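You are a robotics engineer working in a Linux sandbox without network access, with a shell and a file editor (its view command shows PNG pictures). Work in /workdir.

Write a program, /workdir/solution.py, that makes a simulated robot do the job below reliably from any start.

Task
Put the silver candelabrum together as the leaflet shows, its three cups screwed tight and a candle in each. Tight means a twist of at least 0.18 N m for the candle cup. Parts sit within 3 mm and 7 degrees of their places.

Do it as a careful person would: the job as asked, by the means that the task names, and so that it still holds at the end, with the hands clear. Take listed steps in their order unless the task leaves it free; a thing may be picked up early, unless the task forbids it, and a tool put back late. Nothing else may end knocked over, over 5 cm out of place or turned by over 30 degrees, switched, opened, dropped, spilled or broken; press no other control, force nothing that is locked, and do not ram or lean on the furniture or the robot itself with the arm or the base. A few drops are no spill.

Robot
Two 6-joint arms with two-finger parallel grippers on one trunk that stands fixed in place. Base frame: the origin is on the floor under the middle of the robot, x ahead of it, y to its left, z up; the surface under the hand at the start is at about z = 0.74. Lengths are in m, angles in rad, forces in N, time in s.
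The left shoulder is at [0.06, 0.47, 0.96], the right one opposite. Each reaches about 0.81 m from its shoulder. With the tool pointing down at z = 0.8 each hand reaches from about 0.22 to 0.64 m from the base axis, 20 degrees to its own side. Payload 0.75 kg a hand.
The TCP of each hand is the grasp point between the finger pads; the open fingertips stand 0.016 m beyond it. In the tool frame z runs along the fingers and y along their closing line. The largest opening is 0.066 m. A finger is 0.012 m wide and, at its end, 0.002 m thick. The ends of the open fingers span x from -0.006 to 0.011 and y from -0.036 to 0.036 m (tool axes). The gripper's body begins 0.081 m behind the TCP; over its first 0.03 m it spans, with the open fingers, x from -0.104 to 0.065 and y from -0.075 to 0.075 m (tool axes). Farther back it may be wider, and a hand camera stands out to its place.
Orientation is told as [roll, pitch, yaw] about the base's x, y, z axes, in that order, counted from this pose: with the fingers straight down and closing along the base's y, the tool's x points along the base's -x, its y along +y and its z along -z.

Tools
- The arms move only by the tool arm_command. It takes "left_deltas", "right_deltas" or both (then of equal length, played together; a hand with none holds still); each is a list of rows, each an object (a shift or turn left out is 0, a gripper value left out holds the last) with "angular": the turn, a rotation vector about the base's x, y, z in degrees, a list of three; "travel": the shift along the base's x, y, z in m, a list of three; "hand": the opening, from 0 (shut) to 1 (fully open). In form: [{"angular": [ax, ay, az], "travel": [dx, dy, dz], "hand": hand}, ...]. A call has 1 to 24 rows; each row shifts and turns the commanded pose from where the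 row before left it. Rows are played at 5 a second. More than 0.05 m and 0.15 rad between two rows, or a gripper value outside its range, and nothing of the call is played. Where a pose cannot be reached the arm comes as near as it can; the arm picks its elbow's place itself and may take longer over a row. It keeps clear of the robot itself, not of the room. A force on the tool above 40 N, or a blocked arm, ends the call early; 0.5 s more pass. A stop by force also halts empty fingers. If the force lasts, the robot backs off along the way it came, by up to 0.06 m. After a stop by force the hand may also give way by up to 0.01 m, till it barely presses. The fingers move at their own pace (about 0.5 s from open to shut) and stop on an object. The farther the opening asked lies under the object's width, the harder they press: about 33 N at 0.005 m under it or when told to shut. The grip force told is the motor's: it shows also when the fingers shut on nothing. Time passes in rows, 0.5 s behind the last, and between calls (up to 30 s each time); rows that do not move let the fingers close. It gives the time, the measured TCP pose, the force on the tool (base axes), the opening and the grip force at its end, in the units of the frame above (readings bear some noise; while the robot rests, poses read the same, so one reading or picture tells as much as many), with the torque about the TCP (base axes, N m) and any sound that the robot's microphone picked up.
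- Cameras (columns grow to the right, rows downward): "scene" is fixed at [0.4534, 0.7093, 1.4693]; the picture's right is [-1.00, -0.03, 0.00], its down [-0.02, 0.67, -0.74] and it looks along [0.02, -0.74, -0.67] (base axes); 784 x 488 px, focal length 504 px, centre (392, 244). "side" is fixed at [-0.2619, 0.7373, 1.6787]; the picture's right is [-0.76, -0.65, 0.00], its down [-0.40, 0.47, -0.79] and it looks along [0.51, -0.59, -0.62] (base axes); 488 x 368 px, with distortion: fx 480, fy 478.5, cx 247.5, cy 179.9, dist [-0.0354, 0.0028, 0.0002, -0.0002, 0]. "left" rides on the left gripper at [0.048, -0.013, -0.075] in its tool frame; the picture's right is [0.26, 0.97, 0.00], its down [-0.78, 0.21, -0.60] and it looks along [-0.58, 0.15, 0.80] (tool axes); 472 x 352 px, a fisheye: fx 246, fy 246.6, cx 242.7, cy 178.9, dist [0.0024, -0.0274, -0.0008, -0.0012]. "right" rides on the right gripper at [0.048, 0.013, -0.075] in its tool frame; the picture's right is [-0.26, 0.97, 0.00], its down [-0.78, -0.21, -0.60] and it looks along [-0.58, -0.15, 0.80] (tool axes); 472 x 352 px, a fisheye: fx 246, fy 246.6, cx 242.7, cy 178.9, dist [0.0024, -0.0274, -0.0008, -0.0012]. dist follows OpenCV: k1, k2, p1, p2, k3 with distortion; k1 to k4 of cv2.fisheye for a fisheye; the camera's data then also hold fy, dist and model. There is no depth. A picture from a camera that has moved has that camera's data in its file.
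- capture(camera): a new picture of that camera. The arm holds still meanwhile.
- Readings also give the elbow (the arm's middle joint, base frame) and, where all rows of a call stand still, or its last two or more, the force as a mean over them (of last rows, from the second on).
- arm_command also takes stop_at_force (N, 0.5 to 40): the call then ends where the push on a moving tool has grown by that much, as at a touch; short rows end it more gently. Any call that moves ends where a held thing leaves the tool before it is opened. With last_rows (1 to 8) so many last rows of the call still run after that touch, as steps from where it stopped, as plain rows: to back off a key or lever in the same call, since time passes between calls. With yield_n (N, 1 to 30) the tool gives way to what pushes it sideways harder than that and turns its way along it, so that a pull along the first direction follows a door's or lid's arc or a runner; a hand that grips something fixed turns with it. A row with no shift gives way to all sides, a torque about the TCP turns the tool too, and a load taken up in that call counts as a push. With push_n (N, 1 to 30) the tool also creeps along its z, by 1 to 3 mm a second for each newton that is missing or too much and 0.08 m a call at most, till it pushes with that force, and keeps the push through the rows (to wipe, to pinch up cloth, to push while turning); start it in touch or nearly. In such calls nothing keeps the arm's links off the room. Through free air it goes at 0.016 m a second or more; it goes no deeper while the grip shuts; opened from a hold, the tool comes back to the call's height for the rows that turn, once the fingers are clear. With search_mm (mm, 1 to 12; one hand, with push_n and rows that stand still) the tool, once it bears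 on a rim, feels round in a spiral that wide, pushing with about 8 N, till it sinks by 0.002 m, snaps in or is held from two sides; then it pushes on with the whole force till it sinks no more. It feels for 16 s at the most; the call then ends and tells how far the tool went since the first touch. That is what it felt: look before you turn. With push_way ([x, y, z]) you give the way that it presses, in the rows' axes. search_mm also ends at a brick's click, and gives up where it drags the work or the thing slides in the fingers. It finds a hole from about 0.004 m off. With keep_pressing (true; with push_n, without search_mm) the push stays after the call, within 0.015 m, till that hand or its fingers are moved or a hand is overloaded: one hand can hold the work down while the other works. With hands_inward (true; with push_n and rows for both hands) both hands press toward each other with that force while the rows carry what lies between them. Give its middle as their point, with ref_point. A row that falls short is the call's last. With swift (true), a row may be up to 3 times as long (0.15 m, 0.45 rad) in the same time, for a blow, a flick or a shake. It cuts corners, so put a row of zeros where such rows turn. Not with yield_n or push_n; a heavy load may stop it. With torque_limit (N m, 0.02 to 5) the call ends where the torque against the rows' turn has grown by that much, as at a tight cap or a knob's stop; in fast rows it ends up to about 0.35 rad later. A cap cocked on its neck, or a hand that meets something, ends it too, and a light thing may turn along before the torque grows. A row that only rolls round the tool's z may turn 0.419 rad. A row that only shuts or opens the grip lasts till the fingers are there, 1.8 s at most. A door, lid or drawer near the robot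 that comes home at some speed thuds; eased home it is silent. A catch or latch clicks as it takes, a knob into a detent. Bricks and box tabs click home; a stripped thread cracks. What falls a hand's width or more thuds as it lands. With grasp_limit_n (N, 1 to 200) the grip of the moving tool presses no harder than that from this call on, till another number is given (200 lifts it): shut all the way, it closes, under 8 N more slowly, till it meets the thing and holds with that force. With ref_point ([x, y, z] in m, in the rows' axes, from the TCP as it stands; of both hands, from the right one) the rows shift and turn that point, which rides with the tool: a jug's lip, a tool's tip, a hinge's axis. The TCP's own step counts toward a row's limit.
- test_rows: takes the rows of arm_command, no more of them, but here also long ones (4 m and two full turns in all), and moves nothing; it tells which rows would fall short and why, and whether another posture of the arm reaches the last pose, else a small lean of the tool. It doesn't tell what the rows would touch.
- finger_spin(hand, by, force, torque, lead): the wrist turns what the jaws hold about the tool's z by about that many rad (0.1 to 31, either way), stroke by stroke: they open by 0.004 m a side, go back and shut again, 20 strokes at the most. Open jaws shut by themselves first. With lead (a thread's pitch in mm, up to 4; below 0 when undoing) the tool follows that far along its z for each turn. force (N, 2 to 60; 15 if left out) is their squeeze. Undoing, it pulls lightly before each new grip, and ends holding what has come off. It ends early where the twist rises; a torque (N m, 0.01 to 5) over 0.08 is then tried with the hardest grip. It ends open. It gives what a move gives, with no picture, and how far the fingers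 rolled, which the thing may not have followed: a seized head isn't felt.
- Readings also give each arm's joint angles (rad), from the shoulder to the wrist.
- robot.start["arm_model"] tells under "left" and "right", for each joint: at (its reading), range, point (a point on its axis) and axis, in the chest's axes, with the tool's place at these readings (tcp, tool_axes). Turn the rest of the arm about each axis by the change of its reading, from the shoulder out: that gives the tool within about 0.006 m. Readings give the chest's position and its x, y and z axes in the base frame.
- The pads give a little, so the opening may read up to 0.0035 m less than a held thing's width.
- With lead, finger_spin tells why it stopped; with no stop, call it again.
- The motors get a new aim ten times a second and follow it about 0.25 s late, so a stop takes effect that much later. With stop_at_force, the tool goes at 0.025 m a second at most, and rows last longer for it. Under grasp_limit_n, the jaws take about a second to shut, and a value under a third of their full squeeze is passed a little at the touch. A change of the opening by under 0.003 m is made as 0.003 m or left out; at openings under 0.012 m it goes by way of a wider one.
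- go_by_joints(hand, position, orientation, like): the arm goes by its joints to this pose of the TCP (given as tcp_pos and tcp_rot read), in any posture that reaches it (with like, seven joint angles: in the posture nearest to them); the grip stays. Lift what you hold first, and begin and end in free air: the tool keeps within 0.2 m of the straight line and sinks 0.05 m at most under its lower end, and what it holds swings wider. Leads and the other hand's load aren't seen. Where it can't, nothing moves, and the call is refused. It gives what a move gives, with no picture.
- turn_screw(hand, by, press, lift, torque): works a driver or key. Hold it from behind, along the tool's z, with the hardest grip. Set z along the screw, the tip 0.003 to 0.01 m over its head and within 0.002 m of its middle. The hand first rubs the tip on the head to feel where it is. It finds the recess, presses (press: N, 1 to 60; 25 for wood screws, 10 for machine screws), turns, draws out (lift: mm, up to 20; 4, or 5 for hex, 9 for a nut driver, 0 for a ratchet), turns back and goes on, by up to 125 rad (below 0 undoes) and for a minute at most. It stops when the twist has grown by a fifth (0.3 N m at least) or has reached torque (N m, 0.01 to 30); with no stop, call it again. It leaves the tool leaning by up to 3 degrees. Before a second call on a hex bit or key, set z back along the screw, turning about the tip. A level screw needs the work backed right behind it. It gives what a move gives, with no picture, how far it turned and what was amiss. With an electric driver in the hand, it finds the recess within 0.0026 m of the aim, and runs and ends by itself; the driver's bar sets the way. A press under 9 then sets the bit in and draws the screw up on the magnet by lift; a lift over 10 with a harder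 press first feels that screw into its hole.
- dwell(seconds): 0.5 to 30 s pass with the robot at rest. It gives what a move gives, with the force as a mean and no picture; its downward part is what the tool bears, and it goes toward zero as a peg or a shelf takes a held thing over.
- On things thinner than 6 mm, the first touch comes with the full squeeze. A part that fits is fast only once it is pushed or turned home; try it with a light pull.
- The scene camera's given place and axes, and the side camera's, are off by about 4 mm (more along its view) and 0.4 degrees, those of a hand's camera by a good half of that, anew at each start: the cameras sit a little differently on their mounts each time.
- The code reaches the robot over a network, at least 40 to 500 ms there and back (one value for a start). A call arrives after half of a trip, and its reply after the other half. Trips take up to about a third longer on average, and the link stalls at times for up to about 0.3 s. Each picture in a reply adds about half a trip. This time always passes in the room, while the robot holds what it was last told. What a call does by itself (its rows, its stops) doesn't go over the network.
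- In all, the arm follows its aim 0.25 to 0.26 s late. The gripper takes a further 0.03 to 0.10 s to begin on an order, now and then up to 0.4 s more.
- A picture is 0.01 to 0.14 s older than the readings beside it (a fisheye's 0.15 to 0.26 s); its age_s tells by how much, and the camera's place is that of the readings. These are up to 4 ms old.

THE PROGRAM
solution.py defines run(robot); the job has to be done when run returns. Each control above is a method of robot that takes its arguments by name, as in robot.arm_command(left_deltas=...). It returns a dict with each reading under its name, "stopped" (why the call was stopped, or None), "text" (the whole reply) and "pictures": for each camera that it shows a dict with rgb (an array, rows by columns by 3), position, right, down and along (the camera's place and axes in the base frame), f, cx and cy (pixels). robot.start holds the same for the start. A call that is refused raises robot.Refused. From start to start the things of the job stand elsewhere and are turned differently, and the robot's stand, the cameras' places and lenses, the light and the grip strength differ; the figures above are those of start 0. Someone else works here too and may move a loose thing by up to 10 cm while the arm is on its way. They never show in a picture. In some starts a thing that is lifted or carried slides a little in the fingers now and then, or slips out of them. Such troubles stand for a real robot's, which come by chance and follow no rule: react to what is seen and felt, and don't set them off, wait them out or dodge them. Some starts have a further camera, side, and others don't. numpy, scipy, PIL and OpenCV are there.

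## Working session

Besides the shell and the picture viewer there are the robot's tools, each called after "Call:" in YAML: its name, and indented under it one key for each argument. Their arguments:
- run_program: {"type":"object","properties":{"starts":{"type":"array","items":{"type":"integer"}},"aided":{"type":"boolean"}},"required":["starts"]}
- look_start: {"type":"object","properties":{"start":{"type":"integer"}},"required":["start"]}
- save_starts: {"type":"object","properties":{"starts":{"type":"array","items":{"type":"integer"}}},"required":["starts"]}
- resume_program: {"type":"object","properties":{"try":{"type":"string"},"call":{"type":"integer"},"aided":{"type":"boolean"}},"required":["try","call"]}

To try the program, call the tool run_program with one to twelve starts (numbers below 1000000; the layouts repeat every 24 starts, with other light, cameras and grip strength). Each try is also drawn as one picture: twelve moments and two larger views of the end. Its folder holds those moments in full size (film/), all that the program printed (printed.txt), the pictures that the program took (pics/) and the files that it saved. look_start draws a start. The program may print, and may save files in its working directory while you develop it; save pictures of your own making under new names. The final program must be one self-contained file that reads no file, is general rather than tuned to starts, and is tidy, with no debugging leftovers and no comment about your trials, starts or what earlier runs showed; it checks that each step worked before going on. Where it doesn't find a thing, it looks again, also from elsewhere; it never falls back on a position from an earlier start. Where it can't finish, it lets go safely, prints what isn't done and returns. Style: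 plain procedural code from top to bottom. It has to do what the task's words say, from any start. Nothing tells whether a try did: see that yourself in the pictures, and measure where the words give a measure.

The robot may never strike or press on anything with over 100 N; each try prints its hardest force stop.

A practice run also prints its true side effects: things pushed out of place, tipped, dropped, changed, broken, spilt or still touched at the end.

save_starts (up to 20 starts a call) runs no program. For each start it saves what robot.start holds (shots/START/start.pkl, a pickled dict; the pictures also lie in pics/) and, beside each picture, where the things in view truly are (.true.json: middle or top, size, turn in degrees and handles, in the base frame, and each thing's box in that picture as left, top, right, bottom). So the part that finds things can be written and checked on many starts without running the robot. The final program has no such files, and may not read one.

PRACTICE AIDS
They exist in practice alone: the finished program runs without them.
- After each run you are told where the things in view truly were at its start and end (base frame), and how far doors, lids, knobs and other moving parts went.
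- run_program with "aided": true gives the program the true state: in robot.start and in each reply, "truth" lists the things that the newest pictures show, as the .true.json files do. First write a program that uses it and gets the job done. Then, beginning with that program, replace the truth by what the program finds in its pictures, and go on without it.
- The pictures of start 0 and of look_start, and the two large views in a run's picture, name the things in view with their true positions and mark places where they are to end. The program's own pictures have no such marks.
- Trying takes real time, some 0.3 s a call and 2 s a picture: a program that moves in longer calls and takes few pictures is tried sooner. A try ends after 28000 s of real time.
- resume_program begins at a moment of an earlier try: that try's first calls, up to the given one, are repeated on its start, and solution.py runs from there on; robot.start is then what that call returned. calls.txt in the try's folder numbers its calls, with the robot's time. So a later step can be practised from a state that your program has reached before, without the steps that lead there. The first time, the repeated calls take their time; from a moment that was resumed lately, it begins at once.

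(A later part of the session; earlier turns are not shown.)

```bash
cd /workdir; cat dev/src/d_see.py dev/src/e_shape.py dev/src/f_survey.py
```

```text
# ---------------------------------------------------------------- pictures

FINGER_TIP = np.array([[x, y, z] for z, xs, ys in ((0.016, (-0.003, 0.008), (0.0005, 0.002)),
                                                   (-0.034, (-0.018, 0.021), (0.001, 0.018)),
                                                   (-0.060, (-0.024, 0.028), (0.0015, 0.018)))
                       for x in xs for y in ys])
KNUCKLE = np.array([[x, y, z] for z, xs, ys in ((-0.033, (-0.018, 0.019), (0.002, 0.026)),
                                                (-0.044, (-0.020, 0.027), (0.002, 0.028)),
                                                (-0.072, (-0.024, 0.028), (0.002, 0.032)))
                    for x in xs for y in ys])


def project(view, points):
    x, y, z = np.moveaxis((points - view["origin"]) @ view["axes"], -1, 0)
    fx, fy, cx, cy, k1, k2, k3, k4 = view["lens"]
    radius = np.hypot(x, y) + 1e-12
    angle = np.minimum(np.arctan2(radius, z), 1.5)
    square = angle * angle
    scale = angle * (1 + square * (k1 + square * (k2 + square * (k3 + square * k4)))) / radius
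    return np.stack([fx * scale * x + cx, fy * scale * y + cy], -1)


def sample(image, pixels):
    flat = pixels.reshape(-1, 2).astype(np.float32)
    padded = np.concatenate([flat, np.zeros((512 - len(flat) % 512, 2), np.float32)]).reshape(-1, 512, 2)
    values = cv2.remap(image, padded, None, cv2.INTER_LINEAR)
    return values.reshape(-1, *image.shape[2:])[:len(flat)].reshape(*pixels.shape[:-1], *image.shape[2:])


def clear_of_fingers(view, width):
    """The pixels that show neither the fingers nor the lens's dark corners."""
    mask = np.zeros(view["rgb"].shape[:2], np.uint8)
    cv2.circle(mask, (int(view["lens"][2]), int(view["lens"][3])), 246, 1, -1)
    mask[[0, 1, -2, -1]] = mask[:, [0, 1, -2, -1]] = 0
    p, axes = true_pose(view["arm"], view["q"])
    for side in (1, -1):
        for corners in (FINGER_TIP, KNUCKLE):
            corners = (corners + [0, width / 2, 0]) * [1, side, 1]
            between = (corners[:, None, None] + np.linspace(0, 1, 5)[:, None] * (corners - corners[:, None])[:, :, None])
            pixels = project(view, p + between.reshape(-1, 3) @ axes.T)
            cv2.fillConvexPoly(mask, cv2.convexHull(np.round(pixels).astype(np.int32)), 0)
    return cv2.erode(mask, np.ones((5, 5), np.uint8)).astype(np.float32)


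def make_view(arm, picture):
    view = {"arm": arm, "q": read_joints(arm), "rgb": picture["rgb"].astype(np.float32),
            "lens": (picture["f"], picture["fy"], picture["cx"], picture["cy"], *picture["dist"][:4])}
    view["origin"], view["axes"] = true_camera(arm, view["q"])
    view["clear"] = clear_of_fingers(view, opening(arm))
    return view


def take_view(arm):
    return logged(make_view(arm, state["robot"].capture(camera=arm)["pictures"][arm]))  # dev
    return make_view(arm, state["robot"].capture(camera=arm)["pictures"][arm])

# ---------------------------------------------------------------- the parts' shapes

# Half sections in mm as (radius, height): up the outside, then down the inside.
SECTION = {
    "foot": [(62.3, 0), (62.3, 3), (57, 7), (43, 14), (20.3, 23), (20.3, 26), (3, 26), (3, 163.5), (0, 163.5), (0, 0)],
    "collar": [(17.6, 0), (18.2, 3.5), (12, 7), (12, 9), (18.2, 12.5), (17.6, 16), (3.4, 16), (3.4, 0)],
    "stem": [(11, 0), (16, 5), (18.8, 12), (19.2, 19), (17.5, 27), (14, 37), (11, 44), (12, 45), (12, 48),
             (3.4, 48), (3.4, 0)],
    "knop": [(10.2, 0), (14.5, 4), (16.2, 9), (14.5, 14), (10.2, 18), (3.4, 18), (3.4, 0)],
    "riser": [(11.7, 0), (12.2, 2), (8.8, 5), (8.8, 21), (12.2, 24), (11.7, 26), (3.4, 26), (3.4, 0)],
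    "pan": [(22, 0), (26, 3), (26.5, 10), (24.3, 10), (23, 3), (3.4, 2), (3.4, 0)],
    "cup": [(11.5, 0), (11.5, 2), (8, 6), (14, 11), (16.8, 19), (17.3, 36), (13.7, 36), (13.2, 15), (3, 13), (3, 0)],
    "nozzle": [(12.3, 0), (12.3, 16), (19.6, 16), (20, 19), (19.6, 22), (11.7, 22), (10.8, 20.5), (10.8, 0)],
    "candle": [(9.3, 0), (10.1, 16), (10.1, 42), (10.1, 67), (4, 78), (0, 78), (0, 0)],
    "hub": [(12.5, -9), (12.5, 9), (3.4, 9), (3.4, -9)],
    "rod": [(3, 0), (3, 29.2), (2.2, 30), (0, 30), (0, 0)],
    "seat": [(4, 0), (12, 12), (12, 13), (3, 13), (3, 24.5), (0, 24.5), (0, 0)],
}
# The corners of each section that show as sharp rings.
RINGS = {"foot": (1, 5), "collar": (0, 5, 6, 7), "stem": (0, 8, 9, 10), "knop": (0, 4, 5, 6), "riser": (0, 5, 6, 7),
         "pan": (0, 2, 3, 5), "cup": (0, 5, 6), "nozzle": (0, 4, 5), "candle": (0,), "hub": (0, 1), "rod": (2,), "seat": (2,)}
SLENDER = ("rod", "seat", "candle")
TUBE = np.array([(13, 2), (18, 2.9), (25, 3.5), (33, 2.3), (40, -0.8), (48, -6.2), (55.6, -12.8), (62.5, -18), (70, -21.6),
                 (78, -22.9), (86.3, -21.2), (93.3, -16.3), (98.2, -9), (100, -1)]) / 1000
TUBE_RADIUS = 0.0045
SPAN = 0.1


def section(kind):
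    return np.array(SECTION[kind], float) / 1000


def height(kind):
    return section(kind)[:, 1].max()


def radius(kind):
    return section(kind)[:, 0].max()


@functools.cache
def solid(kind):
    """The section drawn at four pixels to the mm, a little thinned."""
    image = np.zeros((800, 280), np.uint8)
    cv2.fillPoly(image, [np.round(section(kind) * 4000 + [0, 60]).astype(np.int32)], 1)
    return cv2.erode(image, np.ones((5, 5), np.uint8)).astype(np.float32)


def unhidden(kind, points, eye):
    reach = np.linspace(0.0015, 2.2 * radius(kind) + 0.5 * height(kind), 40)
    rays = points[:, None] + reach[:, None] * unit(eye - points)[:, None]
    pixels = np.stack([np.hypot(rays[..., 0], rays[..., 1]), rays[..., 2] + 0.015], -1) * 4000
    return sample(solid(kind), pixels).max(1) < 0.5


def round_edges(kind, eye, flanks):
    """Points, tangents and outward directions of the edges that a turned part shows to an eye, in its own axes."""
    corners = section(kind)
    found = []
    for index in RINGS[kind]:
        r, z = corners[index]
        if not flanks and z < corners[RINGS[kind], 1].max() - 0.009 and kind != "foot":
            continue
        angles = np.linspace(0, 2 * np.pi, int(np.clip(r * 2400, 12, 64)), endpoint=False)
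        out = np.stack([np.cos(angles), np.sin(angles), 0 * angles], 1)
        outer = kind == "foot" or index <= np.argmax(corners[:, 1])
        found.append((r * out + z * UP, np.cross(UP, out), out if outer else -out))
    last = np.argmax(corners[:, 1]) if flanks else 0
    for (r0, z0), (r1, z1) in zip(corners[:last], corners[1:last + 1]):
        length = np.hypot(r1 - r0, z1 - z0)
        count = int(length / 0.0025) + 1
        along = (np.arange(count) + 0.5) / count
        r, z = r0 + along * (r1 - r0), z0 + along * (z1 - z0)
        cosine = (r + (r1 - r0) / (z1 - z0 + 1e-9) * (eye[2] - z)) / (np.hypot(eye[0], eye[1]) + 1e-9)
        seen = np.abs(cosine) < 0.95
        for side in (1, -1):
            angles = np.arctan2(eye[1], eye[0]) + side * np.arccos(cosine[seen])
            out = np.stack([np.cos(angles), np.sin(angles), 0 * angles], 1)
            found.append((r[seen, None] * out + z[seen, None] * UP, ((r1 - r0) * out + (z1 - z0) * UP) / length, out))
    points, tangents, outward = (np.concatenate(column) for column in zip(*found))
    seen = unhidden(kind, points, eye)
    return points[seen], tangents[seen], outward[seen]


def branch_edges(eye, flanks):
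    found = [round_edges("hub", eye, True)]
    for side in (1, -1):
        end = np.array([side * SPAN, 0, 0])
        points, tangents, outward = round_edges("seat", eye - end, flanks)
        found.append((points + end, tangents, outward))
        line = np.insert(TUBE, 1, 0, axis=1) * [side, 1, 1]
        middle, along = (line[2:] + line[1:-1]) / 2, unit(line[2:] - line[1:-1])
        across = unit(np.cross(along, eye - middle))
        found += [(middle + TUBE_RADIUS * out, along, out) for out in (across, -across)]
    return tuple(np.concatenate(column) for column in zip(*found))


def find_edges(view, points, tangents, outward, window):
    """Search across each predicted edge. Gives the pixels found, the normals and how marked each edge is."""
    pixels = project(view, points)
    along = unit(project(view, points + 1e-4 * tangents) - pixels)
    normals = np.stack([along[:, 1], -along[:, 0]], 1)
    normals *= np.where(((project(view, points + 1e-4 * outward) - pixels) * normals).sum(1) < 0, -1, 1)[:, None]
    steps = np.arange(-window - 1.75, window + 1.76, 0.25)
    lines = pixels[:, None] + steps[:, None] * normals[:, None]
    colours = (sample(view["rgb"], lines + 0.6 * along[:, None]) + sample(view["rgb"], lines - 0.6 * along[:, None])) / 2
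    fall = colours[:, :-6] - colours[:, 6:]
    strength = np.linalg.norm(fall, axis=2) / (np.linalg.norm(colours, axis=2).mean(1, keepdims=True) + 40)
    strength *= np.where(fall[..., 0] > 0.5 * fall[..., 1], 1.0, 0.4)
    steps = steps[3:-3]
    peaks = (strength >= np.roll(strength, 1, 1)) & (strength >= np.roll(strength, -1, 1)) & (np.abs(steps) <= window)
    merit = peaks * np.sqrt(strength) * np.exp(-0.5 * (steps / window) ** 2)
    best = merit.argmax(1)
    top = strength[np.arange(len(best)), best] * (merit.max(1) > 0)
    weights = np.maximum(strength - 0.7 * top[:, None], 0) * (np.abs(steps - steps[best, None]) < 1.1)
    offsets = (weights * steps).sum(1) / (weights.sum(1) + 1e-9)
    return pixels + offsets[:, None] * normals, normals, top ** 2 / (top ** 2 + 0.08 ** 2)


def outline(view, kind, p, axes, flanks):
    eye = (view["origin"] - p) @ axes
    return branch_edges(eye, flanks) if kind == "branch" else round_edges(kind, eye, flanks or kind in SLENDER)


def visible_edges(view, kind, p, axes, flanks):
    points, tangents, outward = outline(view, kind, p, axes, flanks)
    clear = sample(view["clear"], project(view, p + points @ axes.T)) > 0.99
    return points[clear], tangents[clear], outward[clear]


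def contrasts(view):
    """Per pixel, how the colour changes with direction, relative to the brightness: the terms xx, xy and yy."""
    if "contrasts" not in view:
        level = np.linalg.norm(cv2.GaussianBlur(view["rgb"], (0, 0), 2.5), axis=2, keepdims=True) + 40
        y, x = (slope / level for slope in np.gradient(cv2.GaussianBlur(view["rgb"], (0, 0), 0.8), axis=(0, 1)))
        view["contrasts"] = np.dstack([(x * x).sum(2), (x * y).sum(2), (y * y).sum(2)]).astype(np.float32)
    return view["contrasts"]


def edge_scores(views, kind, pose, shifts, flanks=False):
    """For each shift of a pose, the share of the part's outline that lies along edges in the views."""
    marks, count = 0.0, 0.0
    for view in views:
        points, tangents, _ = outline(view, kind, *pose, flanks)
        placed = pose[0] + shifts[:, None] + points @ pose[1].T
        pixels = project(view, placed)
        x, y = np.moveaxis(unit(project(view, placed + 1e-4 * tangents @ pose[1].T) - pixels), -1, 0)
        xx, xy, yy = np.moveaxis(sample(contrasts(view), pixels), -1, 0)
        marked, clear = np.maximum((xx - yy) * (y * y - x * x) - 4 * xy * x * y, 0), sample(view["clear"], pixels)
        marks, count = marks + (clear * marked / (marked + 0.025 ** 2)).sum(1), count + clear.sum(1)
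    return marks / (count + 0.3 * np.max(count) + 5)


def fit(views, kind, pose, freedom, slack=0.004, flanks=False):
    """Move a part's outline onto the edges in the views.

    freedom: rows of (shift, turn about the part's origin) in the base's axes, each one standard deviation long.
    slack: how far off the pose may be. Returns the pose, the share of the outline confirmed and its count of points.
    """
    x = np.zeros(len(freedom) + 1)

    def posed(values):
        step = values[:-1] @ freedom
        return pose[0] + step[:3], turn(step[3:]) @ pose[1]

    share, count = 0.0, 0
    for narrowing in (1.0, 0.6, 0.3, 0.0, 0.0):
        poses = [posed(x)] + [posed(x + 0.01 * step) for step in np.eye(len(x))[:-1]]
        p, axes = poses[0]
        rows = []
        for view in views:
            points, tangents, outward = visible_edges(view, kind, p, axes, flanks)
            if len(points) < 6:
                continue
            window = float(np.clip(narrowing * slack * view["lens"][0] / np.linalg.norm(view["origin"] - p), 1.5, 16))
            found, normals, marked = find_edges(view, p + points @ axes.T, tangents @ axes.T, outward @ axes.T, window)
            misses = np.array([((project(view, a + points @ b.T) - found) * normals).sum(1) for a, b in poses])
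            slopes = np.c_[(misses[1:] - misses[0]).T / 0.01, np.full(len(points), 0.25)]
            rows.append((misses[0] + 0.25 * x[-1], slopes, marked, np.full(len(points), window)))
        if not rows:
            return pose, 0.0, 0
        misses, slopes, marked, windows = (np.concatenate(column) for column in zip(*rows))
        step = np.zeros(len(x))
        for spread in (0.8, 0.5, 0.3, 0.3):
            weights = marked / (1 + ((misses + slopes @ step) / (spread * windows)) ** 2) ** 2
            step = -np.linalg.solve(slopes.T * weights @ slopes + np.eye(len(x)), slopes.T * weights @ misses + x)
        x += step
        share, count = float(np.mean(marked * np.exp(-((misses + slopes @ step) / 0.8) ** 2))), len(misses)
    return posed(x), share, count


def loose(shift, spin=(0, 0, 0), axes=np.eye(3), about=np.zeros(3)):
    """Freedom to shift along and turn about some axes, the turns through a point measured from the part's origin."""
    rows = [np.r_[size * axis, 0, 0, 0] for size, axis in zip(shift, axes.T) if size]
    rows += [size * np.r_[np.cross(about, axis), axis] for size, axis in zip(spin, axes.T) if size]
    return np.array(rows)


def shifts_within(reach, axes=np.eye(3), step=0.001):
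    """A grid of shifts up to a reach along each of some axes."""
    lines = [np.arange(-round(r / step), round(r / step) + 1) * step for r in reach]
    return np.stack(np.meshgrid(*lines), -1).reshape(-1, 3) @ axes.T


def locate(views, kind, pose, shifts, freedom, flanks=False):
    """Fit a part from the most promising shifts of a pose. Returns the best pose and the share of it confirmed."""
    scores = edge_scores(views, kind, pose, shifts, flanks) - 2 * np.linalg.norm(shifts, axis=1).clip(0, 0.015)
    fits = []
    for _ in range(3):
        best = scores.argmax()
        found, share, count = fit(views, kind, (pose[0] + shifts[best], pose[1]), freedom, 0.0015, flanks)
        fits.append((scores[best] + share, found, share * min(count / 20, 1)))
        scores[np.linalg.norm(shifts - shifts[best], axis=1) < 0.0025] = -1
    _, found, share = max(fits, key=lambda option: option[0])
    keep(views, kind, pose, found, share, count)  # dev
    return found, share

# ---------------------------------------------------------------- survey and calibration

# Poses of the left hand, mirrored for the right: x, y, z, then azimuth, lean and roll in degrees.
SURVEY = [(0.36, 0.22, 1.04, -80, 40, -120), (0.28, 0.48, 1.00, -20, 40, -120), (0.58, 0.44, 0.97, -50, 40, -120),
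          (0.58, 0.24, 1.04, -80, 30, -120), (0.52, 0.20, 1.00, -50, 30, -120), (0.50, 0.04, 0.97, -90, 30, -120),
          (0.48, 0.14, 0.97, 70, 0, 0), (0.36, 0.04, 0.97, 40, 40, 120), (0.50, 0.20, 1.04, 60, 40, 120),
          (0.52, 0.16, 0.97, -80, 0, 0), (0.26, 0.02, 0.97, -20, 0, 0), (0.58, 0.44, 1.00, -60, 0, 0),
          (0.58, 0.50, 1.04, -100, 0, 0), (0.36, 0.52, 0.97, -110, 0, 0), (0.28, 0.52, 1.04, -90, 0, 0),
          (0.24, 0.34, 1.04, -30, 10, 0)]
SIDE = {"left": 1, "right": -1}


def parking(arm):
    return joints_for(arm, SHOULDER[arm] + [0.2, 0.06 * SIDE[arm], 0.1], DOWN)


def survey_joints(arm, pose):
    x, y, z, azimuth, lean, spin = pose
    side = SIDE[arm]
    return joints_for(arm, np.array([x, side * y, z]), attitude(*np.radians([side * azimuth, lean, side * spin])), 0.2)


def survey(arm, offset):
    """Pictures of the table from all survey poses, each changed by an offset."""
    views = []
    for pose in SURVEY:
        q = survey_joints(arm, pose + offset)
        if q is not None:
            follow(arm, joint_line(arm, read_joints(arm), q), rest=2)
            views.append(take_view(arm))
    follow(arm, joint_line(arm, read_joints(arm), parking(arm)))
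    return views


def plane(centre, half, step, z):
    """A level grid of points: rows run along x, columns along y."""
    xs, ys = (c + np.arange(-round(h / step), round(h / step) + 1) * step for c, h in zip(centre, half))
    return np.stack(np.meshgrid(xs, ys, [z], indexing="ij"), -1)[:, :, 0].astype(np.float32)


def learn_mat(arm, views):
    """The mat's colour in this arm's camera."""
    ground = plane((0.45, 0.0), (0.15, 0.5), 0.01, TABLE).reshape(-1, 3)
    colours = []
    for view in views:
        pixels = project(view, ground[np.linalg.norm(ground - view["origin"], axis=1) < 0.45])
        colours.append(sample(view["rgb"], pixels)[sample(view["clear"], pixels) > 0.99])
    colours = np.log(np.concatenate(colours) + 4)
    state["mat"][arm] = np.median(colours - colours[:, 1:2], axis=0) + np.median(colours[:, 1])


def tints(view):
    """Per pixel, compared with the mat: how much redder, brighter and bluer it is."""
    if "tints" not in view:
        logs = np.log(cv2.GaussianBlur(view["rgb"], (0, 0), 0.7) + 4) - state["mat"][view["arm"]].astype(np.float32)
        view["tints"] = logs - logs[..., 1:2] * np.float32([1, 0, 1])
    return view["tints"]


def bare_mat(view):
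    red, bright, blue = np.moveaxis(tints(view), -1, 0)
    return (red < 0.11) & (np.abs(blue) < 0.14) & (bright > -0.8) & (bright < 0.6)


def grain(view, ground):
    """The mat's mottle as seen from straight above, and where it shows."""
    pixels = project(view, ground)
    mask = cv2.erode(cv2.medianBlur(bare_mat(view).astype(np.uint8), 5), np.ones((7, 7), np.uint8)) * view["clear"]
    drop = view["origin"][2] - TABLE
    shown = (sample(mask, pixels) > 0.99) & (np.linalg.norm(ground - view["origin"], axis=2) < 1.6 * drop)
    shown = shown.astype(np.float32)
    level = sample(np.log(view["rgb"].sum(2) + 10), pixels) * shown
    fine, coarse = (cv2.GaussianBlur(level, (0, 0), s) / (cv2.GaussianBlur(shown, (0, 0), s) + 1e-4) for s in (0.9, 3.5))
    shown = cv2.erode(shown, np.ones((5, 5), np.uint8))
    detail = (fine - coarse) * shown
    return np.tanh(detail / (2.5 * np.median(np.abs(detail[shown > 0])) + 1e-6)) if shown.any() else shown, shown


def best_shift(patch, around):
    scores = cv2.matchTemplate(around, patch, cv2.TM_CCORR)
    _, top, _, (j, i) = cv2.minMaxLoc(scores)
    if not (0 < i < len(scores) - 1 and 0 < j < len(scores) - 1):
        return None, 0.0
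    under = around[i:i + len(patch), j:j + len(patch)]
    likeness = top / (np.sqrt((patch ** 2).sum() * (under ** 2).sum()) + 1e-9)
    lines = scores[i - 1:i + 2, j], scores[i, j - 1:j + 2]
    fine = np.array([0.5 * (a - c) / (a - 2 * b + c - 1e-9) for a, b, c in lines])
    return np.array([i, j]) + fine - len(scores) // 2, likeness


def mat_matches(views, half, search, step=0.0015):
    """Rays of two views that meet the same bit of mat."""
    ground = plane((0.48, 0.0), (0.33, 0.7), step, TABLE)
    grains = [grain(view, ground) for view in views]
    half, search = round(half / step), round(search / step)
    wide = half + search
    matches = []
    for i, j in itertools.product(*(range(wide, size - wide, round(1.4 * half)) for size in ground.shape[:2])):
        inner, outer = (np.s_[i - n:i + n + 1, j - n:j + n + 1] for n in (half, wide))
        seen = [k for k, (_, shown) in enumerate(grains) if shown[inner].mean() > 0.5]
        seen.sort(key=lambda k: np.linalg.norm(views[k]["origin"] - ground[i, j]))
        for a, b in itertools.combinations(seen[:6], 2):
            shift, likeness = best_shift(grains[a][0][inner], grains[b][0][outer])
            if likeness > 0.25:
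                ends = zip((a, b), (ground[i, j], ground[i, j] + spot(shift * step, 0)))
                matches.append(((a, b), [(p - views[k]["origin"]) @ views[k]["axes"] for k, p in ends], likeness))
    return tuple(np.array(column) for column in zip(*matches))


def calibrate(views):
    """Find each arm's errors from the mat's mottle, which every view has to show in the same place."""
    spread = np.tile(np.r_[[0.012] * 3, [0.04] * 3, 0.007, 0.007, [0.006] * 3, [0.004] * 3, [0.002] * 3], 2)

    def cameras(x):
        errors = dict(zip(ARMS, (x * spread).reshape(2, -1)))
        return [np.array(c) for c in zip(*(true_camera(v["arm"], v["q"], errors[v["arm"]]) for v in views))]

    def misses(x, pairs, rays):
        origins, axes = (c[pairs] for c in cameras(x))
        rays = np.einsum("npij,npj->npi", axes, rays)
        hits = origins[..., :2] + rays[..., :2] * (TABLE - origins[..., 2:]) / rays[..., 2:]
        return hits[:, 0] - hits[:, 1]

    x = np.zeros(len(spread))
    for half, search, noise in ((0.04, 0.045, 0.003), (0.036, 0.02, 0.002), (0.03, 0.007, 0.0012), (0.03, 0.004, 0.001)):
        pairs, rays, likeness = mat_matches(views, half, search)
        for tolerance in np.geomspace(search, noise, 6):
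            now = misses(x, pairs, rays)
            slopes = np.array([misses(x + 1e-3 * e, pairs, rays) - now for e in np.eye(len(x))]).reshape(len(x), -1) / 1e-3
            weights = np.repeat(likeness ** 2 / (noise * (1 + (now ** 2).sum(1) / tolerance ** 2)) ** 2, 2)
            x -= np.linalg.solve(slopes * weights @ slopes.T + np.eye(len(x)), slopes * weights @ now.ravel() + x)
        state["error"] = dict(zip(ARMS, (x * spread).reshape(2, -1)))
        for view, origin, axes in zip(views, *cameras(x)):
            view["origin"], view["axes"] = origin, axes
        note("calibrate", len(pairs), mm(np.percentile(np.linalg.norm(now, axis=1), [25, 50, 75])), np.median(likeness).round(2))  # dev
    return float(np.median(np.linalg.norm(now, axis=1)))
```

```bash
cd /workdir; cat dev/src/g_find.py dev/src/h_room.py dev/src/dev_log.py dev/lim.py
```

```text
# ---------------------------------------------------------------- finding things

CORNER = np.array([0.12, -0.72, TABLE])
EXTENT = np.array([0.74, 1.44])
CELL = 0.002
LEVELS = np.arange(0.002, 0.052, 0.003)
# The tilts of its axis, in degrees, at which each part can come to rest.
RESTS = {"foot": (0,), "collar": (0, 90), "stem": (0, 100, 180), "knop": (0, 90), "branch": (90, 35, 70, 110, 145),
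         "riser": (0, 90), "pan": (0, 180), "cup": (0, 86, 180), "nozzle": (0, 68, 180), "candle": (0, 90)}
GILT = ("knop", "nozzle")


def not_mat(view):
    return ~bare_mat(view)


def wax(view):
    return tints(view)[..., 0] > 0.6


def fuse(views, shows, step, levels, reach):
    """For each cell of a grid over the table, the share of the views that show a certain colour there."""
    shape = (*np.round(EXTENT / step).astype(int), len(levels))
    votes, weights = np.zeros(shape, np.float32), np.zeros(shape, np.float32)
    for view in views:
        low, high = (np.clip(np.round((view["origin"] - CORNER + d)[:2] / step).astype(int), 0, shape[:2]) for d in (-reach, reach))
        xs, ys = (CORNER[k] + step * np.arange(low[k], high[k]) for k in (0, 1))
        cells = np.stack(np.meshgrid(xs, ys, TABLE + levels, indexing="ij"), -1).astype(np.float32)
        single = dict(view, origin=view["origin"].astype(np.float32), axes=view["axes"].astype(np.float32))
        marks = sample(np.dstack([shows(view) * view["clear"], view["clear"]]), project(single, cells))
        rays = single["origin"] - cells
        weight = np.maximum(rays[..., 2], 0) / (rays ** 2).sum(-1) ** 1.5
        votes[low[0]:high[0], low[1]:high[1]] += weight * marks[..., 0]
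        weights[low[0]:high[0], low[1]:high[1]] += weight * marks[..., 1]
    return votes / (weights + 1e-6), weights > 0


@functools.cache
def surface(kind):
    """Points all over a part, in its own axes."""
    if kind == "branch":
        line = np.insert(TUBE, 1, 0, axis=1)
        line = np.concatenate([np.linspace(a, b, 6) for a, b in zip(line, line[1:])])
        ball = TUBE_RADIUS * unit(np.array([c for c in itertools.product((-1, 0, 1), repeat=3) if any(c)]))
        half = np.concatenate([(line[:, None] + ball).reshape(-1, 3), surface("seat") + [SPAN, 0, 0]])
        return np.concatenate([surface("hub"), half, half * [-1, 1, 1]])
    corners = section(kind)
    rings = np.concatenate([np.linspace(a, b, int(np.linalg.norm(b - a) / 0.001) + 2) for a, b in zip(corners, corners[1:])])
    angles = [np.linspace(0, 2 * np.pi, int(r * 5000) + 4) for r, _ in rings]
    return np.concatenate([np.stack([r * np.cos(a), r * np.sin(a), z + 0 * a], 1) for (r, z), a in zip(rings, angles)])


def resting(kind, xy, heading, tilt):
    """The pose of a part that rests on the table with its axis tilted toward a heading."""
    axes = rot_z(heading) @ rot_y(tilt) @ (rot_z(np.pi / 2) if kind == "branch" else np.eye(3))
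    return spot(xy, TABLE - (surface(kind) @ axes[2]).min()), axes


def stencil(kind, heading, tilt):
    """Cells of the fused grid that lie on a resting part's upper side, and cells just beside it."""
    p, axes = resting(kind, (0, 0), heading, tilt)
    points = p + surface(kind) @ axes.T
    if tilt == 0 and kind in ("stem", "candle"):
        points = points[points[:, 2] > TABLE + 0.044]
    half = int(np.abs(points[:, :2]).max() / CELL) + 6
    heights = np.full((2 * half + 1,) * 2, -1.0)
    np.maximum.at(heights, tuple(np.round(points[:, :2] / CELL).astype(int).T + half), points[:, 2] - TABLE)
    outside, nearest = ndimage.distance_transform_edt(heights < 0, return_indices=True)
    levels = np.abs(ndimage.grey_dilation(heights, 3)[tuple(nearest)][..., None] - 0.001 - LEVELS).argmin(2)
    groups = []
    for mask in (ndimage.binary_erosion(ndimage.binary_fill_holes(heights >= 0)), (outside > 1.1) & (outside < 3.1)):
        cells = np.c_[np.argwhere(mask) - half, levels[mask]]
        groups.append(cells[np.random.default_rng(0).permutation(len(cells))[:90]])
    return groups


def proposals(filled, kind, tilt, count):
    """The poses at which a resting part's stencil matches the fused grid best."""
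    border = 70
    padded = np.pad(filled, ((border, border), (border, border), (0, 0)))
    cells = np.argwhere(ndimage.maximum_filter(filled.max(2) > 0.75, 3 if tilt % 180 == 0 else 9))
    cells = cells[(np.abs(CORNER[:2] + CELL * cells - [0.5, 0]) < [0.31, 0.66]).all(1)]
    cells = cells if tilt % 180 == 0 else cells[(cells % 2 == 0).all(1)]
    strides = np.array(padded.strides) // padded.itemsize
    bases = (cells + border) @ strides[:2]
    headings = np.radians([0] if tilt % 180 == 0 else np.arange(0, 360, 4 if kind == "branch" else 15))
    scores = []
    for heading in headings:
        on, off = (padded.ravel()[bases[:, None] + group @ strides].mean(1) for group in stencil(kind, heading, np.radians(tilt)))
        scores.append(on - off)
    best, heading = np.max(scores, 0), headings[np.argmax(scores, 0)]
    found = []
    while len(found) < count and best.max() > 0.2:
        k = best.argmax()
        found.append((best[k], resting(kind, CORNER[:2] + CELL * cells[k], heading[k], np.radians(tilt))))
        best[np.linalg.norm(cells - cells[k], axis=1) * CELL < 0.014] = 0
    return found


def best_views(views, p, count=4):
    """The nearest views that show a point clear of the fingers."""
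    seeing = [v for v in views if sample(v["clear"], project(v, p + 0.012 * np.r_[np.eye(3), -np.eye(3)])).min() > 0.99]
    return sorted(seeing, key=lambda v: np.linalg.norm(v["origin"] - p))[:count]


def colour_fits(views, part):
    points = part["p"] + surface(part["kind"])[::37] @ part["axes"].T
    points = points[points[:, 2] > np.median(points[:, 2])]
    red, _, blue = np.median(np.concatenate([sample(tints(v), project(v, points)) for v in views]), axis=0)
    if part["kind"] == "candle":
        return red > 0.5
    return red < 0.5 and (blue < -0.02 if part["kind"] in GILT else blue > -0.06)


def upright(part):
    return part["axes"][2, 2] > 0.98 and part["kind"] != "branch"


def middle(part):
    kind = part["kind"]
    return part["p"] + part["axes"][:, 2] * (0 if kind == "branch" else 0.015 if kind == "foot" else height(kind) / 2)


def resting_freedom(part):
    """How a part on the table is free to differ from its pose, and whether its flanks are needed to tell."""
    if part["kind"] == "branch":
        return loose([0.003, 0.003, 0.002], [0.1, 0.03, 0.03], part["axes"]), True
    if abs(part["axes"][2, 2]) > 0.98:
        return loose([0.003, 0.003, 0.0005]), part["kind"] == "stem" or not upright(part)
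    across = unit(np.cross(UP, part["axes"][:, 2]))
    return loose([0.003, 0.003, 0.0007], [0, 0.06, 0.15], np.c_[np.cross(across, UP), across, UP], middle(part) - part["p"]), True


def refit(views, part, slack):
    """Fit a part that rests on the table. Returns it with the share of its outline that the views confirm."""
    freedom, flanks = resting_freedom(part)
    (p, axes), share, count = fit(views, part["kind"], (part["p"], part["axes"]), freedom, slack, flanks)
    return dict(part, p=p, axes=axes, share=share if count > 15 else 0.0)


def overlap(a, b):
    """Whether two finds are so close that they have to be the same thing."""
    return gap(middle(a), middle(b)) < 0.6 * sum(radius("hub" if p["kind"] == "branch" else p["kind"]) for p in (a, b))


def find_parts(views, wanted):
    """The best matches on the table for so many parts of each kind; unusual rests are tried only for missing ones."""
    grids = {shows: fuse(views, shows, CELL, LEVELS, 0.33)[0] for shows in (not_mat, wax)}
    finds, chosen = [], []
    for stage in range(5):
        for kind, count in wanted.items():
            sure = sum(p["kind"] == kind and p["share"] > 0.48 for p in chosen)
            for tilt in RESTS[kind][stage:stage + 1] if sure < count else ():
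                tries = 4 if kind in ("foot", "branch") else 12 + 2 * count
                for match, (p, axes) in proposals(grids[wax if kind == "candle" else not_mat], kind, tilt, tries):
                    part = {"kind": kind, "p": p, "axes": axes}
                    near = best_views(views, middle(part), 6 if kind == "branch" else 4)
                    if len(near) > 1:
                        part = refit(near, refit(near, part, 0.005), 0.003)
                        part["merit"] = part["share"] + 0.5 * match - 0.3 * (not colour_fits(near, part))
                        finds.append(part)
        chosen = []
        for part in sorted(finds, key=lambda p: -p["merit"]):
            room = sum(p["kind"] == part["kind"] for p in chosen) < wanted[part["kind"]]
            if room and part["share"] > 0.33 and part["merit"] > 0.62 and not any(overlap(part, p) for p in chosen):
                chosen.append(part)
    return chosen

# ---------------------------------------------------------------- room to move

VOXEL = 0.006
HEIGHTS = np.arange(50) * VOXEL
LEAFLET_SLOPE = 2.0
RACK_HEIGHT = 0.024
NO_POSTS = np.zeros((0, 5))


def box(xs, ys, zs, step=0.016):
    """Points on the faces of a box."""
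    grid = np.stack(np.meshgrid(*(np.linspace(a, b, int((b - a) / step) + 2) for a, b in (xs, ys, zs))), -1).reshape(-1, 3)
    return grid[((grid == grid.min(0)) | (grid == grid.max(0))).any(1)]


BODY = np.concatenate([box((0.03, 0.063), (-0.033, 0.033), (-0.1, -0.063)), box((-0.03, 0.03), (-0.074, 0.074), (-0.11, -0.08)),
                       box((-0.104, -0.03), (-0.028, 0.028), (-0.14, -0.082)),
                       box((-0.036, 0.036), (-0.036, 0.036), (-0.24, -0.11), 0.025)])
FINGER = np.concatenate([np.linspace(FINGER_TIP[:4], FINGER_TIP[4:8], 8).reshape(-1, 3),
                         np.linspace(KNUCKLE[:4], KNUCKLE[8:], 4).reshape(-1, 3)])


def posts(part):
    """Upright cylinders that enclose a part, as rows of x, y, radius, bottom and top."""
    kind, p, axes = part["kind"], part["p"], part["axes"]
    if kind == "foot":
        return np.array([[*p[:2], r, p[2], p[2] + h] for r, h in ((0.0623, 0.008), (0.045, 0.026), (0.003, height(kind)))])
    if kind == "branch":
        half = [(x, 0, z, 0.005) for x, z in TUBE] + [(SPAN, 0, 0.006, 0.011), (SPAN, 0, 0.021, 0.004)]
        balls = np.r_[half, half * np.array([-1, 1, 1, 1]), [(0, 0, 0, 0.0115)]]
    elif abs(axes[2, 2]) > 0.98:
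        return np.array([[*p[:2], radius(kind), *sorted([p[2], p[2] + axes[2, 2] * height(kind)])]])
    else:
        balls = np.array([(0, 0, z, radius(kind)) for z in np.linspace(0.2, 0.8, 4) * height(kind)])
    centres, r = p + balls[:, :3] @ axes.T, balls[:, 3]
    return np.c_[centres[:, :2], r, centres[:, 2] - r, centres[:, 2] + r]


def all_posts(parts):
    return np.concatenate([NO_POSTS] + [posts(part) for part in parts])


def map_room(views, parts):
    """Distances to everything that is no part of the job, and on the mat to its edge and to what stands on it."""
    filled, seen = fuse(views, not_mat, VOXEL, HEIGHTS + 0.002, 0.45)
    cells = CORNER[:2] + VOXEL * np.stack(np.indices(filled.shape[:2]), -1)
    labels, _ = ndimage.label(ndimage.binary_opening((filled[..., 0] < 0.3) & seen[..., 0], iterations=2))
    mat = np.argwhere(labels == np.bincount(labels[labels > 0]).argmax())
    on_mat = cv2.fillConvexPoly(np.zeros(labels.shape, np.uint8), cv2.convexHull(mat[:, ::-1].astype(np.int32)), 1) > 0
    standing = (filled > 0.8) & (np.cumsum(filled, 2) > 0.78 * np.arange(1, len(HEIGHTS) + 1))
    tops = np.where(standing, HEIGHTS, -1.0).max(2)
    for x, y, r, _, _ in all_posts(parts):
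        tops[np.linalg.norm(cells - [x, y], axis=2) < r + 0.009] = -1
    tops = ndimage.grey_opening(tops, 2)
    labels, _ = ndimage.label(tops > 0.01)
    for label, (xs, ys) in enumerate(ndimage.find_objects(labels), 1):
        depth, length, thing = VOXEL * (xs.stop - xs.start), VOXEL * (ys.stop - ys.start), labels == label
        if CORNER[0] + VOXEL * xs.start > 0.58 and length > 0.25:
            tops[thing] = np.minimum(tops, 0.02 + LEAFLET_SLOPE * VOXEL * np.cumsum(thing, 0))[thing]
        elif 0.12 < length < 0.21 and depth < 0.075:
            tops[thing] = np.minimum(tops[thing], RACK_HEIGHT)
    tops[~on_mat & (cells[..., 0] < 0.4)] = 0.006
    tops[cells[..., 0] < 0.18] = 0.096
    solid_cells = HEIGHTS <= tops[..., None] + 1e-6
    state["room"] = (ndimage.distance_transform_edt(~solid_cells) - ndimage.distance_transform_edt(solid_cells)) * VOXEL - 0.003
    state["floor"] = ndimage.distance_transform_edt(on_mat & (tops < 0)) * VOXEL
    state["tops"] = tops  # dev


def floor_room(spots):
    return ndimage.map_coordinates(state["floor"], (np.atleast_2d(spots)[:, :2] - CORNER[:2]).T / VOXEL, order=1)


def from_fixed(points):
    inside = ndimage.map_coordinates(state["room"], (points - CORNER).T / VOXEL, order=1, mode="nearest")
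    return inside + np.maximum(points[:, 2] - TABLE - HEIGHTS[-1], 0)


def from_posts(points, obstacles, limit=0.04):
    """From each point to the nearest post, below zero inside it."""
    low, high = points.min(0) - limit, points.max(0) + limit
    reach = obstacles[:, 2:3]
    near = ((obstacles[:, :2] + reach > low[:2]) & (obstacles[:, :2] - reach < high[:2])).all(1) & (obstacles[:, 4] > low[2])
    x, y, r, bottom, top = obstacles[near].T[..., None]
    beside = np.hypot(points[:, 0] - x, points[:, 1] - y) - r
    above = np.maximum(points[:, 2] - top, bottom - points[:, 2])
    apart = np.hypot(np.maximum(beside, 0), np.maximum(above, 0)) + np.minimum(np.maximum(beside, above), 0)
    return apart.min(0, initial=limit)


def in_tool(held):
    """A sample of a held part's points."""
    points = surface(held["kind"])
    return held["p"] + points[::len(points) // (200 if held["kind"] == "branch" else 70)] @ held["axes"].T


def clearance(arm, postures, width, obstacles, held=None):
    """The least room that an arm, and what it holds, has in these postures.

    The map overstates fixed things, so a finger inside its outskirts counts as cramped, not as blocked.
    """
    finger = FINGER + [0, width / 2, 0]
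    points = np.concatenate([BODY, finger, finger * [1, -1, 1]] + ([in_tool(held)] if held else []))
    body = np.arange(len(points)) < len(BODY)
    least = 0.04
    for q in postures:
        p, axes = true_pose(arm, q)
        placed = p + points @ axes.T
        fixed, heights = from_fixed(placed), placed[:, 2] - TABLE
        fixed = np.where(body, np.minimum(fixed, heights - 0.005), np.minimum(np.maximum(fixed, 0.005 + fixed / 6), 10 * heights))
        forearm = np.linspace(*links(arm, q)[:2], 12)
        least = min(least, fixed.min(), (from_posts(placed, obstacles) - 0.005 * body).min(),
                    np.minimum(from_fixed(forearm), from_posts(forearm, obstacles, 0.08)).min() - 0.04)
    return float(least)


def raised(arm, q, rise):
    """Joint readings with the tool higher: straight up if the arm can, else by tipping it at the shoulder."""
    p, axes = true_pose(arm, q)
    higher = joints_for(arm, p + UP * rise, axes, 0.03)
    if higher is not None and np.abs(higher - q).max() < 0.9:
        return higher
    return q - np.array([0, rise / max(gap(p, SHOULDER[arm]), 0.25), 0, 0, 0, 0])


def route(arm, start, goal, width, obstacles, held=None):
    """Corners of a joint path that rises as little as it must to keep clear of things; None if there is no such path."""
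    @functools.cache
    def room(a, b):
        a, b = np.array(a), np.array(b)
        count = int(np.abs((b - a) * [30, 30, 20, 8, 12, 8]).max()) + 2
        return clearance(arm, np.linspace(a, b, count), width, obstacles, held)

    start, goal = tuple(start), tuple(goal)
    needed = [min(room(q, q) - 0.003, 0.012) for q in (start, goal)]
    rises = sorted(itertools.product((0, 0.03, 0.06, 0.1, 0.15, 0.2, 0.26), repeat=2), key=lambda r: r[0] + r[1] + max(r))
    for margin in (0.02, 0.008):
        for up, down in rises:
            a, b = (tuple(raised(arm, np.array(q), rise)) if rise else q for q, rise in ((start, up), (goal, down)))
            if room(start, a) >= needed[0] and room(b, goal) >= needed[1] and room(a, a) >= margin <= room(b, b) and room(a, b) >= margin:
                return [np.array(q) for q in dict.fromkeys((start, a, b, goal))]
    return None

import pickle, time, sys, traceback, copy
np.set_printoptions(precision=4, suppress=True, linewidth=200)
LOG = {"views": [], "fits": [], "ckpt": {}, "calls": 0}
OUT = open("out.txt", "w")
def note(*a): print("%6.1f %4d" % (state["reply"].get("t", 0), LOG["calls"]), *a, file=OUT, flush=True)
def mm(v): return np.round(np.asarray(v) * 1000, 1)
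def logged(view):
    view["id"] = len(LOG["views"])
    LOG["views"].append(dict({k: view[k] for k in ("arm", "q", "lens")}, width=opening(view["arm"]), call=LOG["calls"], png=cv2.imencode(".png", view["rgb"].astype(np.uint8))[1]))
    return view
def keep(views, kind, start, pose, share, count):
    LOG["fits"].append(dict(views=[(v["id"], v["origin"], v["axes"], np.packbits(v["clear"] > 0.5)) for v in views], kind=kind, start=start, pose=pose, share=share, count=count,
                            who=[f.name for f in traceback.extract_stack()[-3:-1]], call=LOG["calls"]))
def checkpoint():
    LOG["ckpt"][LOG["calls"]] = copy.deepcopy({k: v for k, v in state.items() if k not in ("robot", "reply", "room", "floor", "tops")})
    note("CKPT", "cpu %.0f" % time.process_time())
def dump():
    LOG["state"] = {k: v for k, v in state.items() if k not in ("robot", "reply")}
    pickle.dump(LOG, open("log.pkl", "wb"))
class Counted:
    def __init__(self, robot): self.robot, self.start, self.Refused = robot, robot.start, robot.Refused
    def __getattr__(self, name):
        def call(**kw):
            LOG["calls"] += 1
            return getattr(self.robot, name)(**kw)
        return call
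def restore(robot, folder, call):
    old = pickle.load(open("/workdir/runs/%s/log.pkl" % folder, "rb"))
    state.update(old["state"]); state.update(old["ckpt"][call]); state.update(robot=robot, reply=robot.start); LOG["calls"] = call
real_run = main = run
def run(robot):
    try: main(Counted(robot))
    except BaseException: note(traceback.format_exc()); print("CRASH")
    note("END", state.get("done") and len(state["done"]), state.get("tight"), "cpu %.0f" % time.process_time()); dump()
plain_note = note
def note(*a):
    plain_note(*a)
    if a[0] == "MISHAP":
        LOG["mishaps"] = LOG.get("mishaps", 0) + 1
        if LOG["mishaps"] > LIMIT: raise KeyboardInterrupt
LIMIT = 2
```

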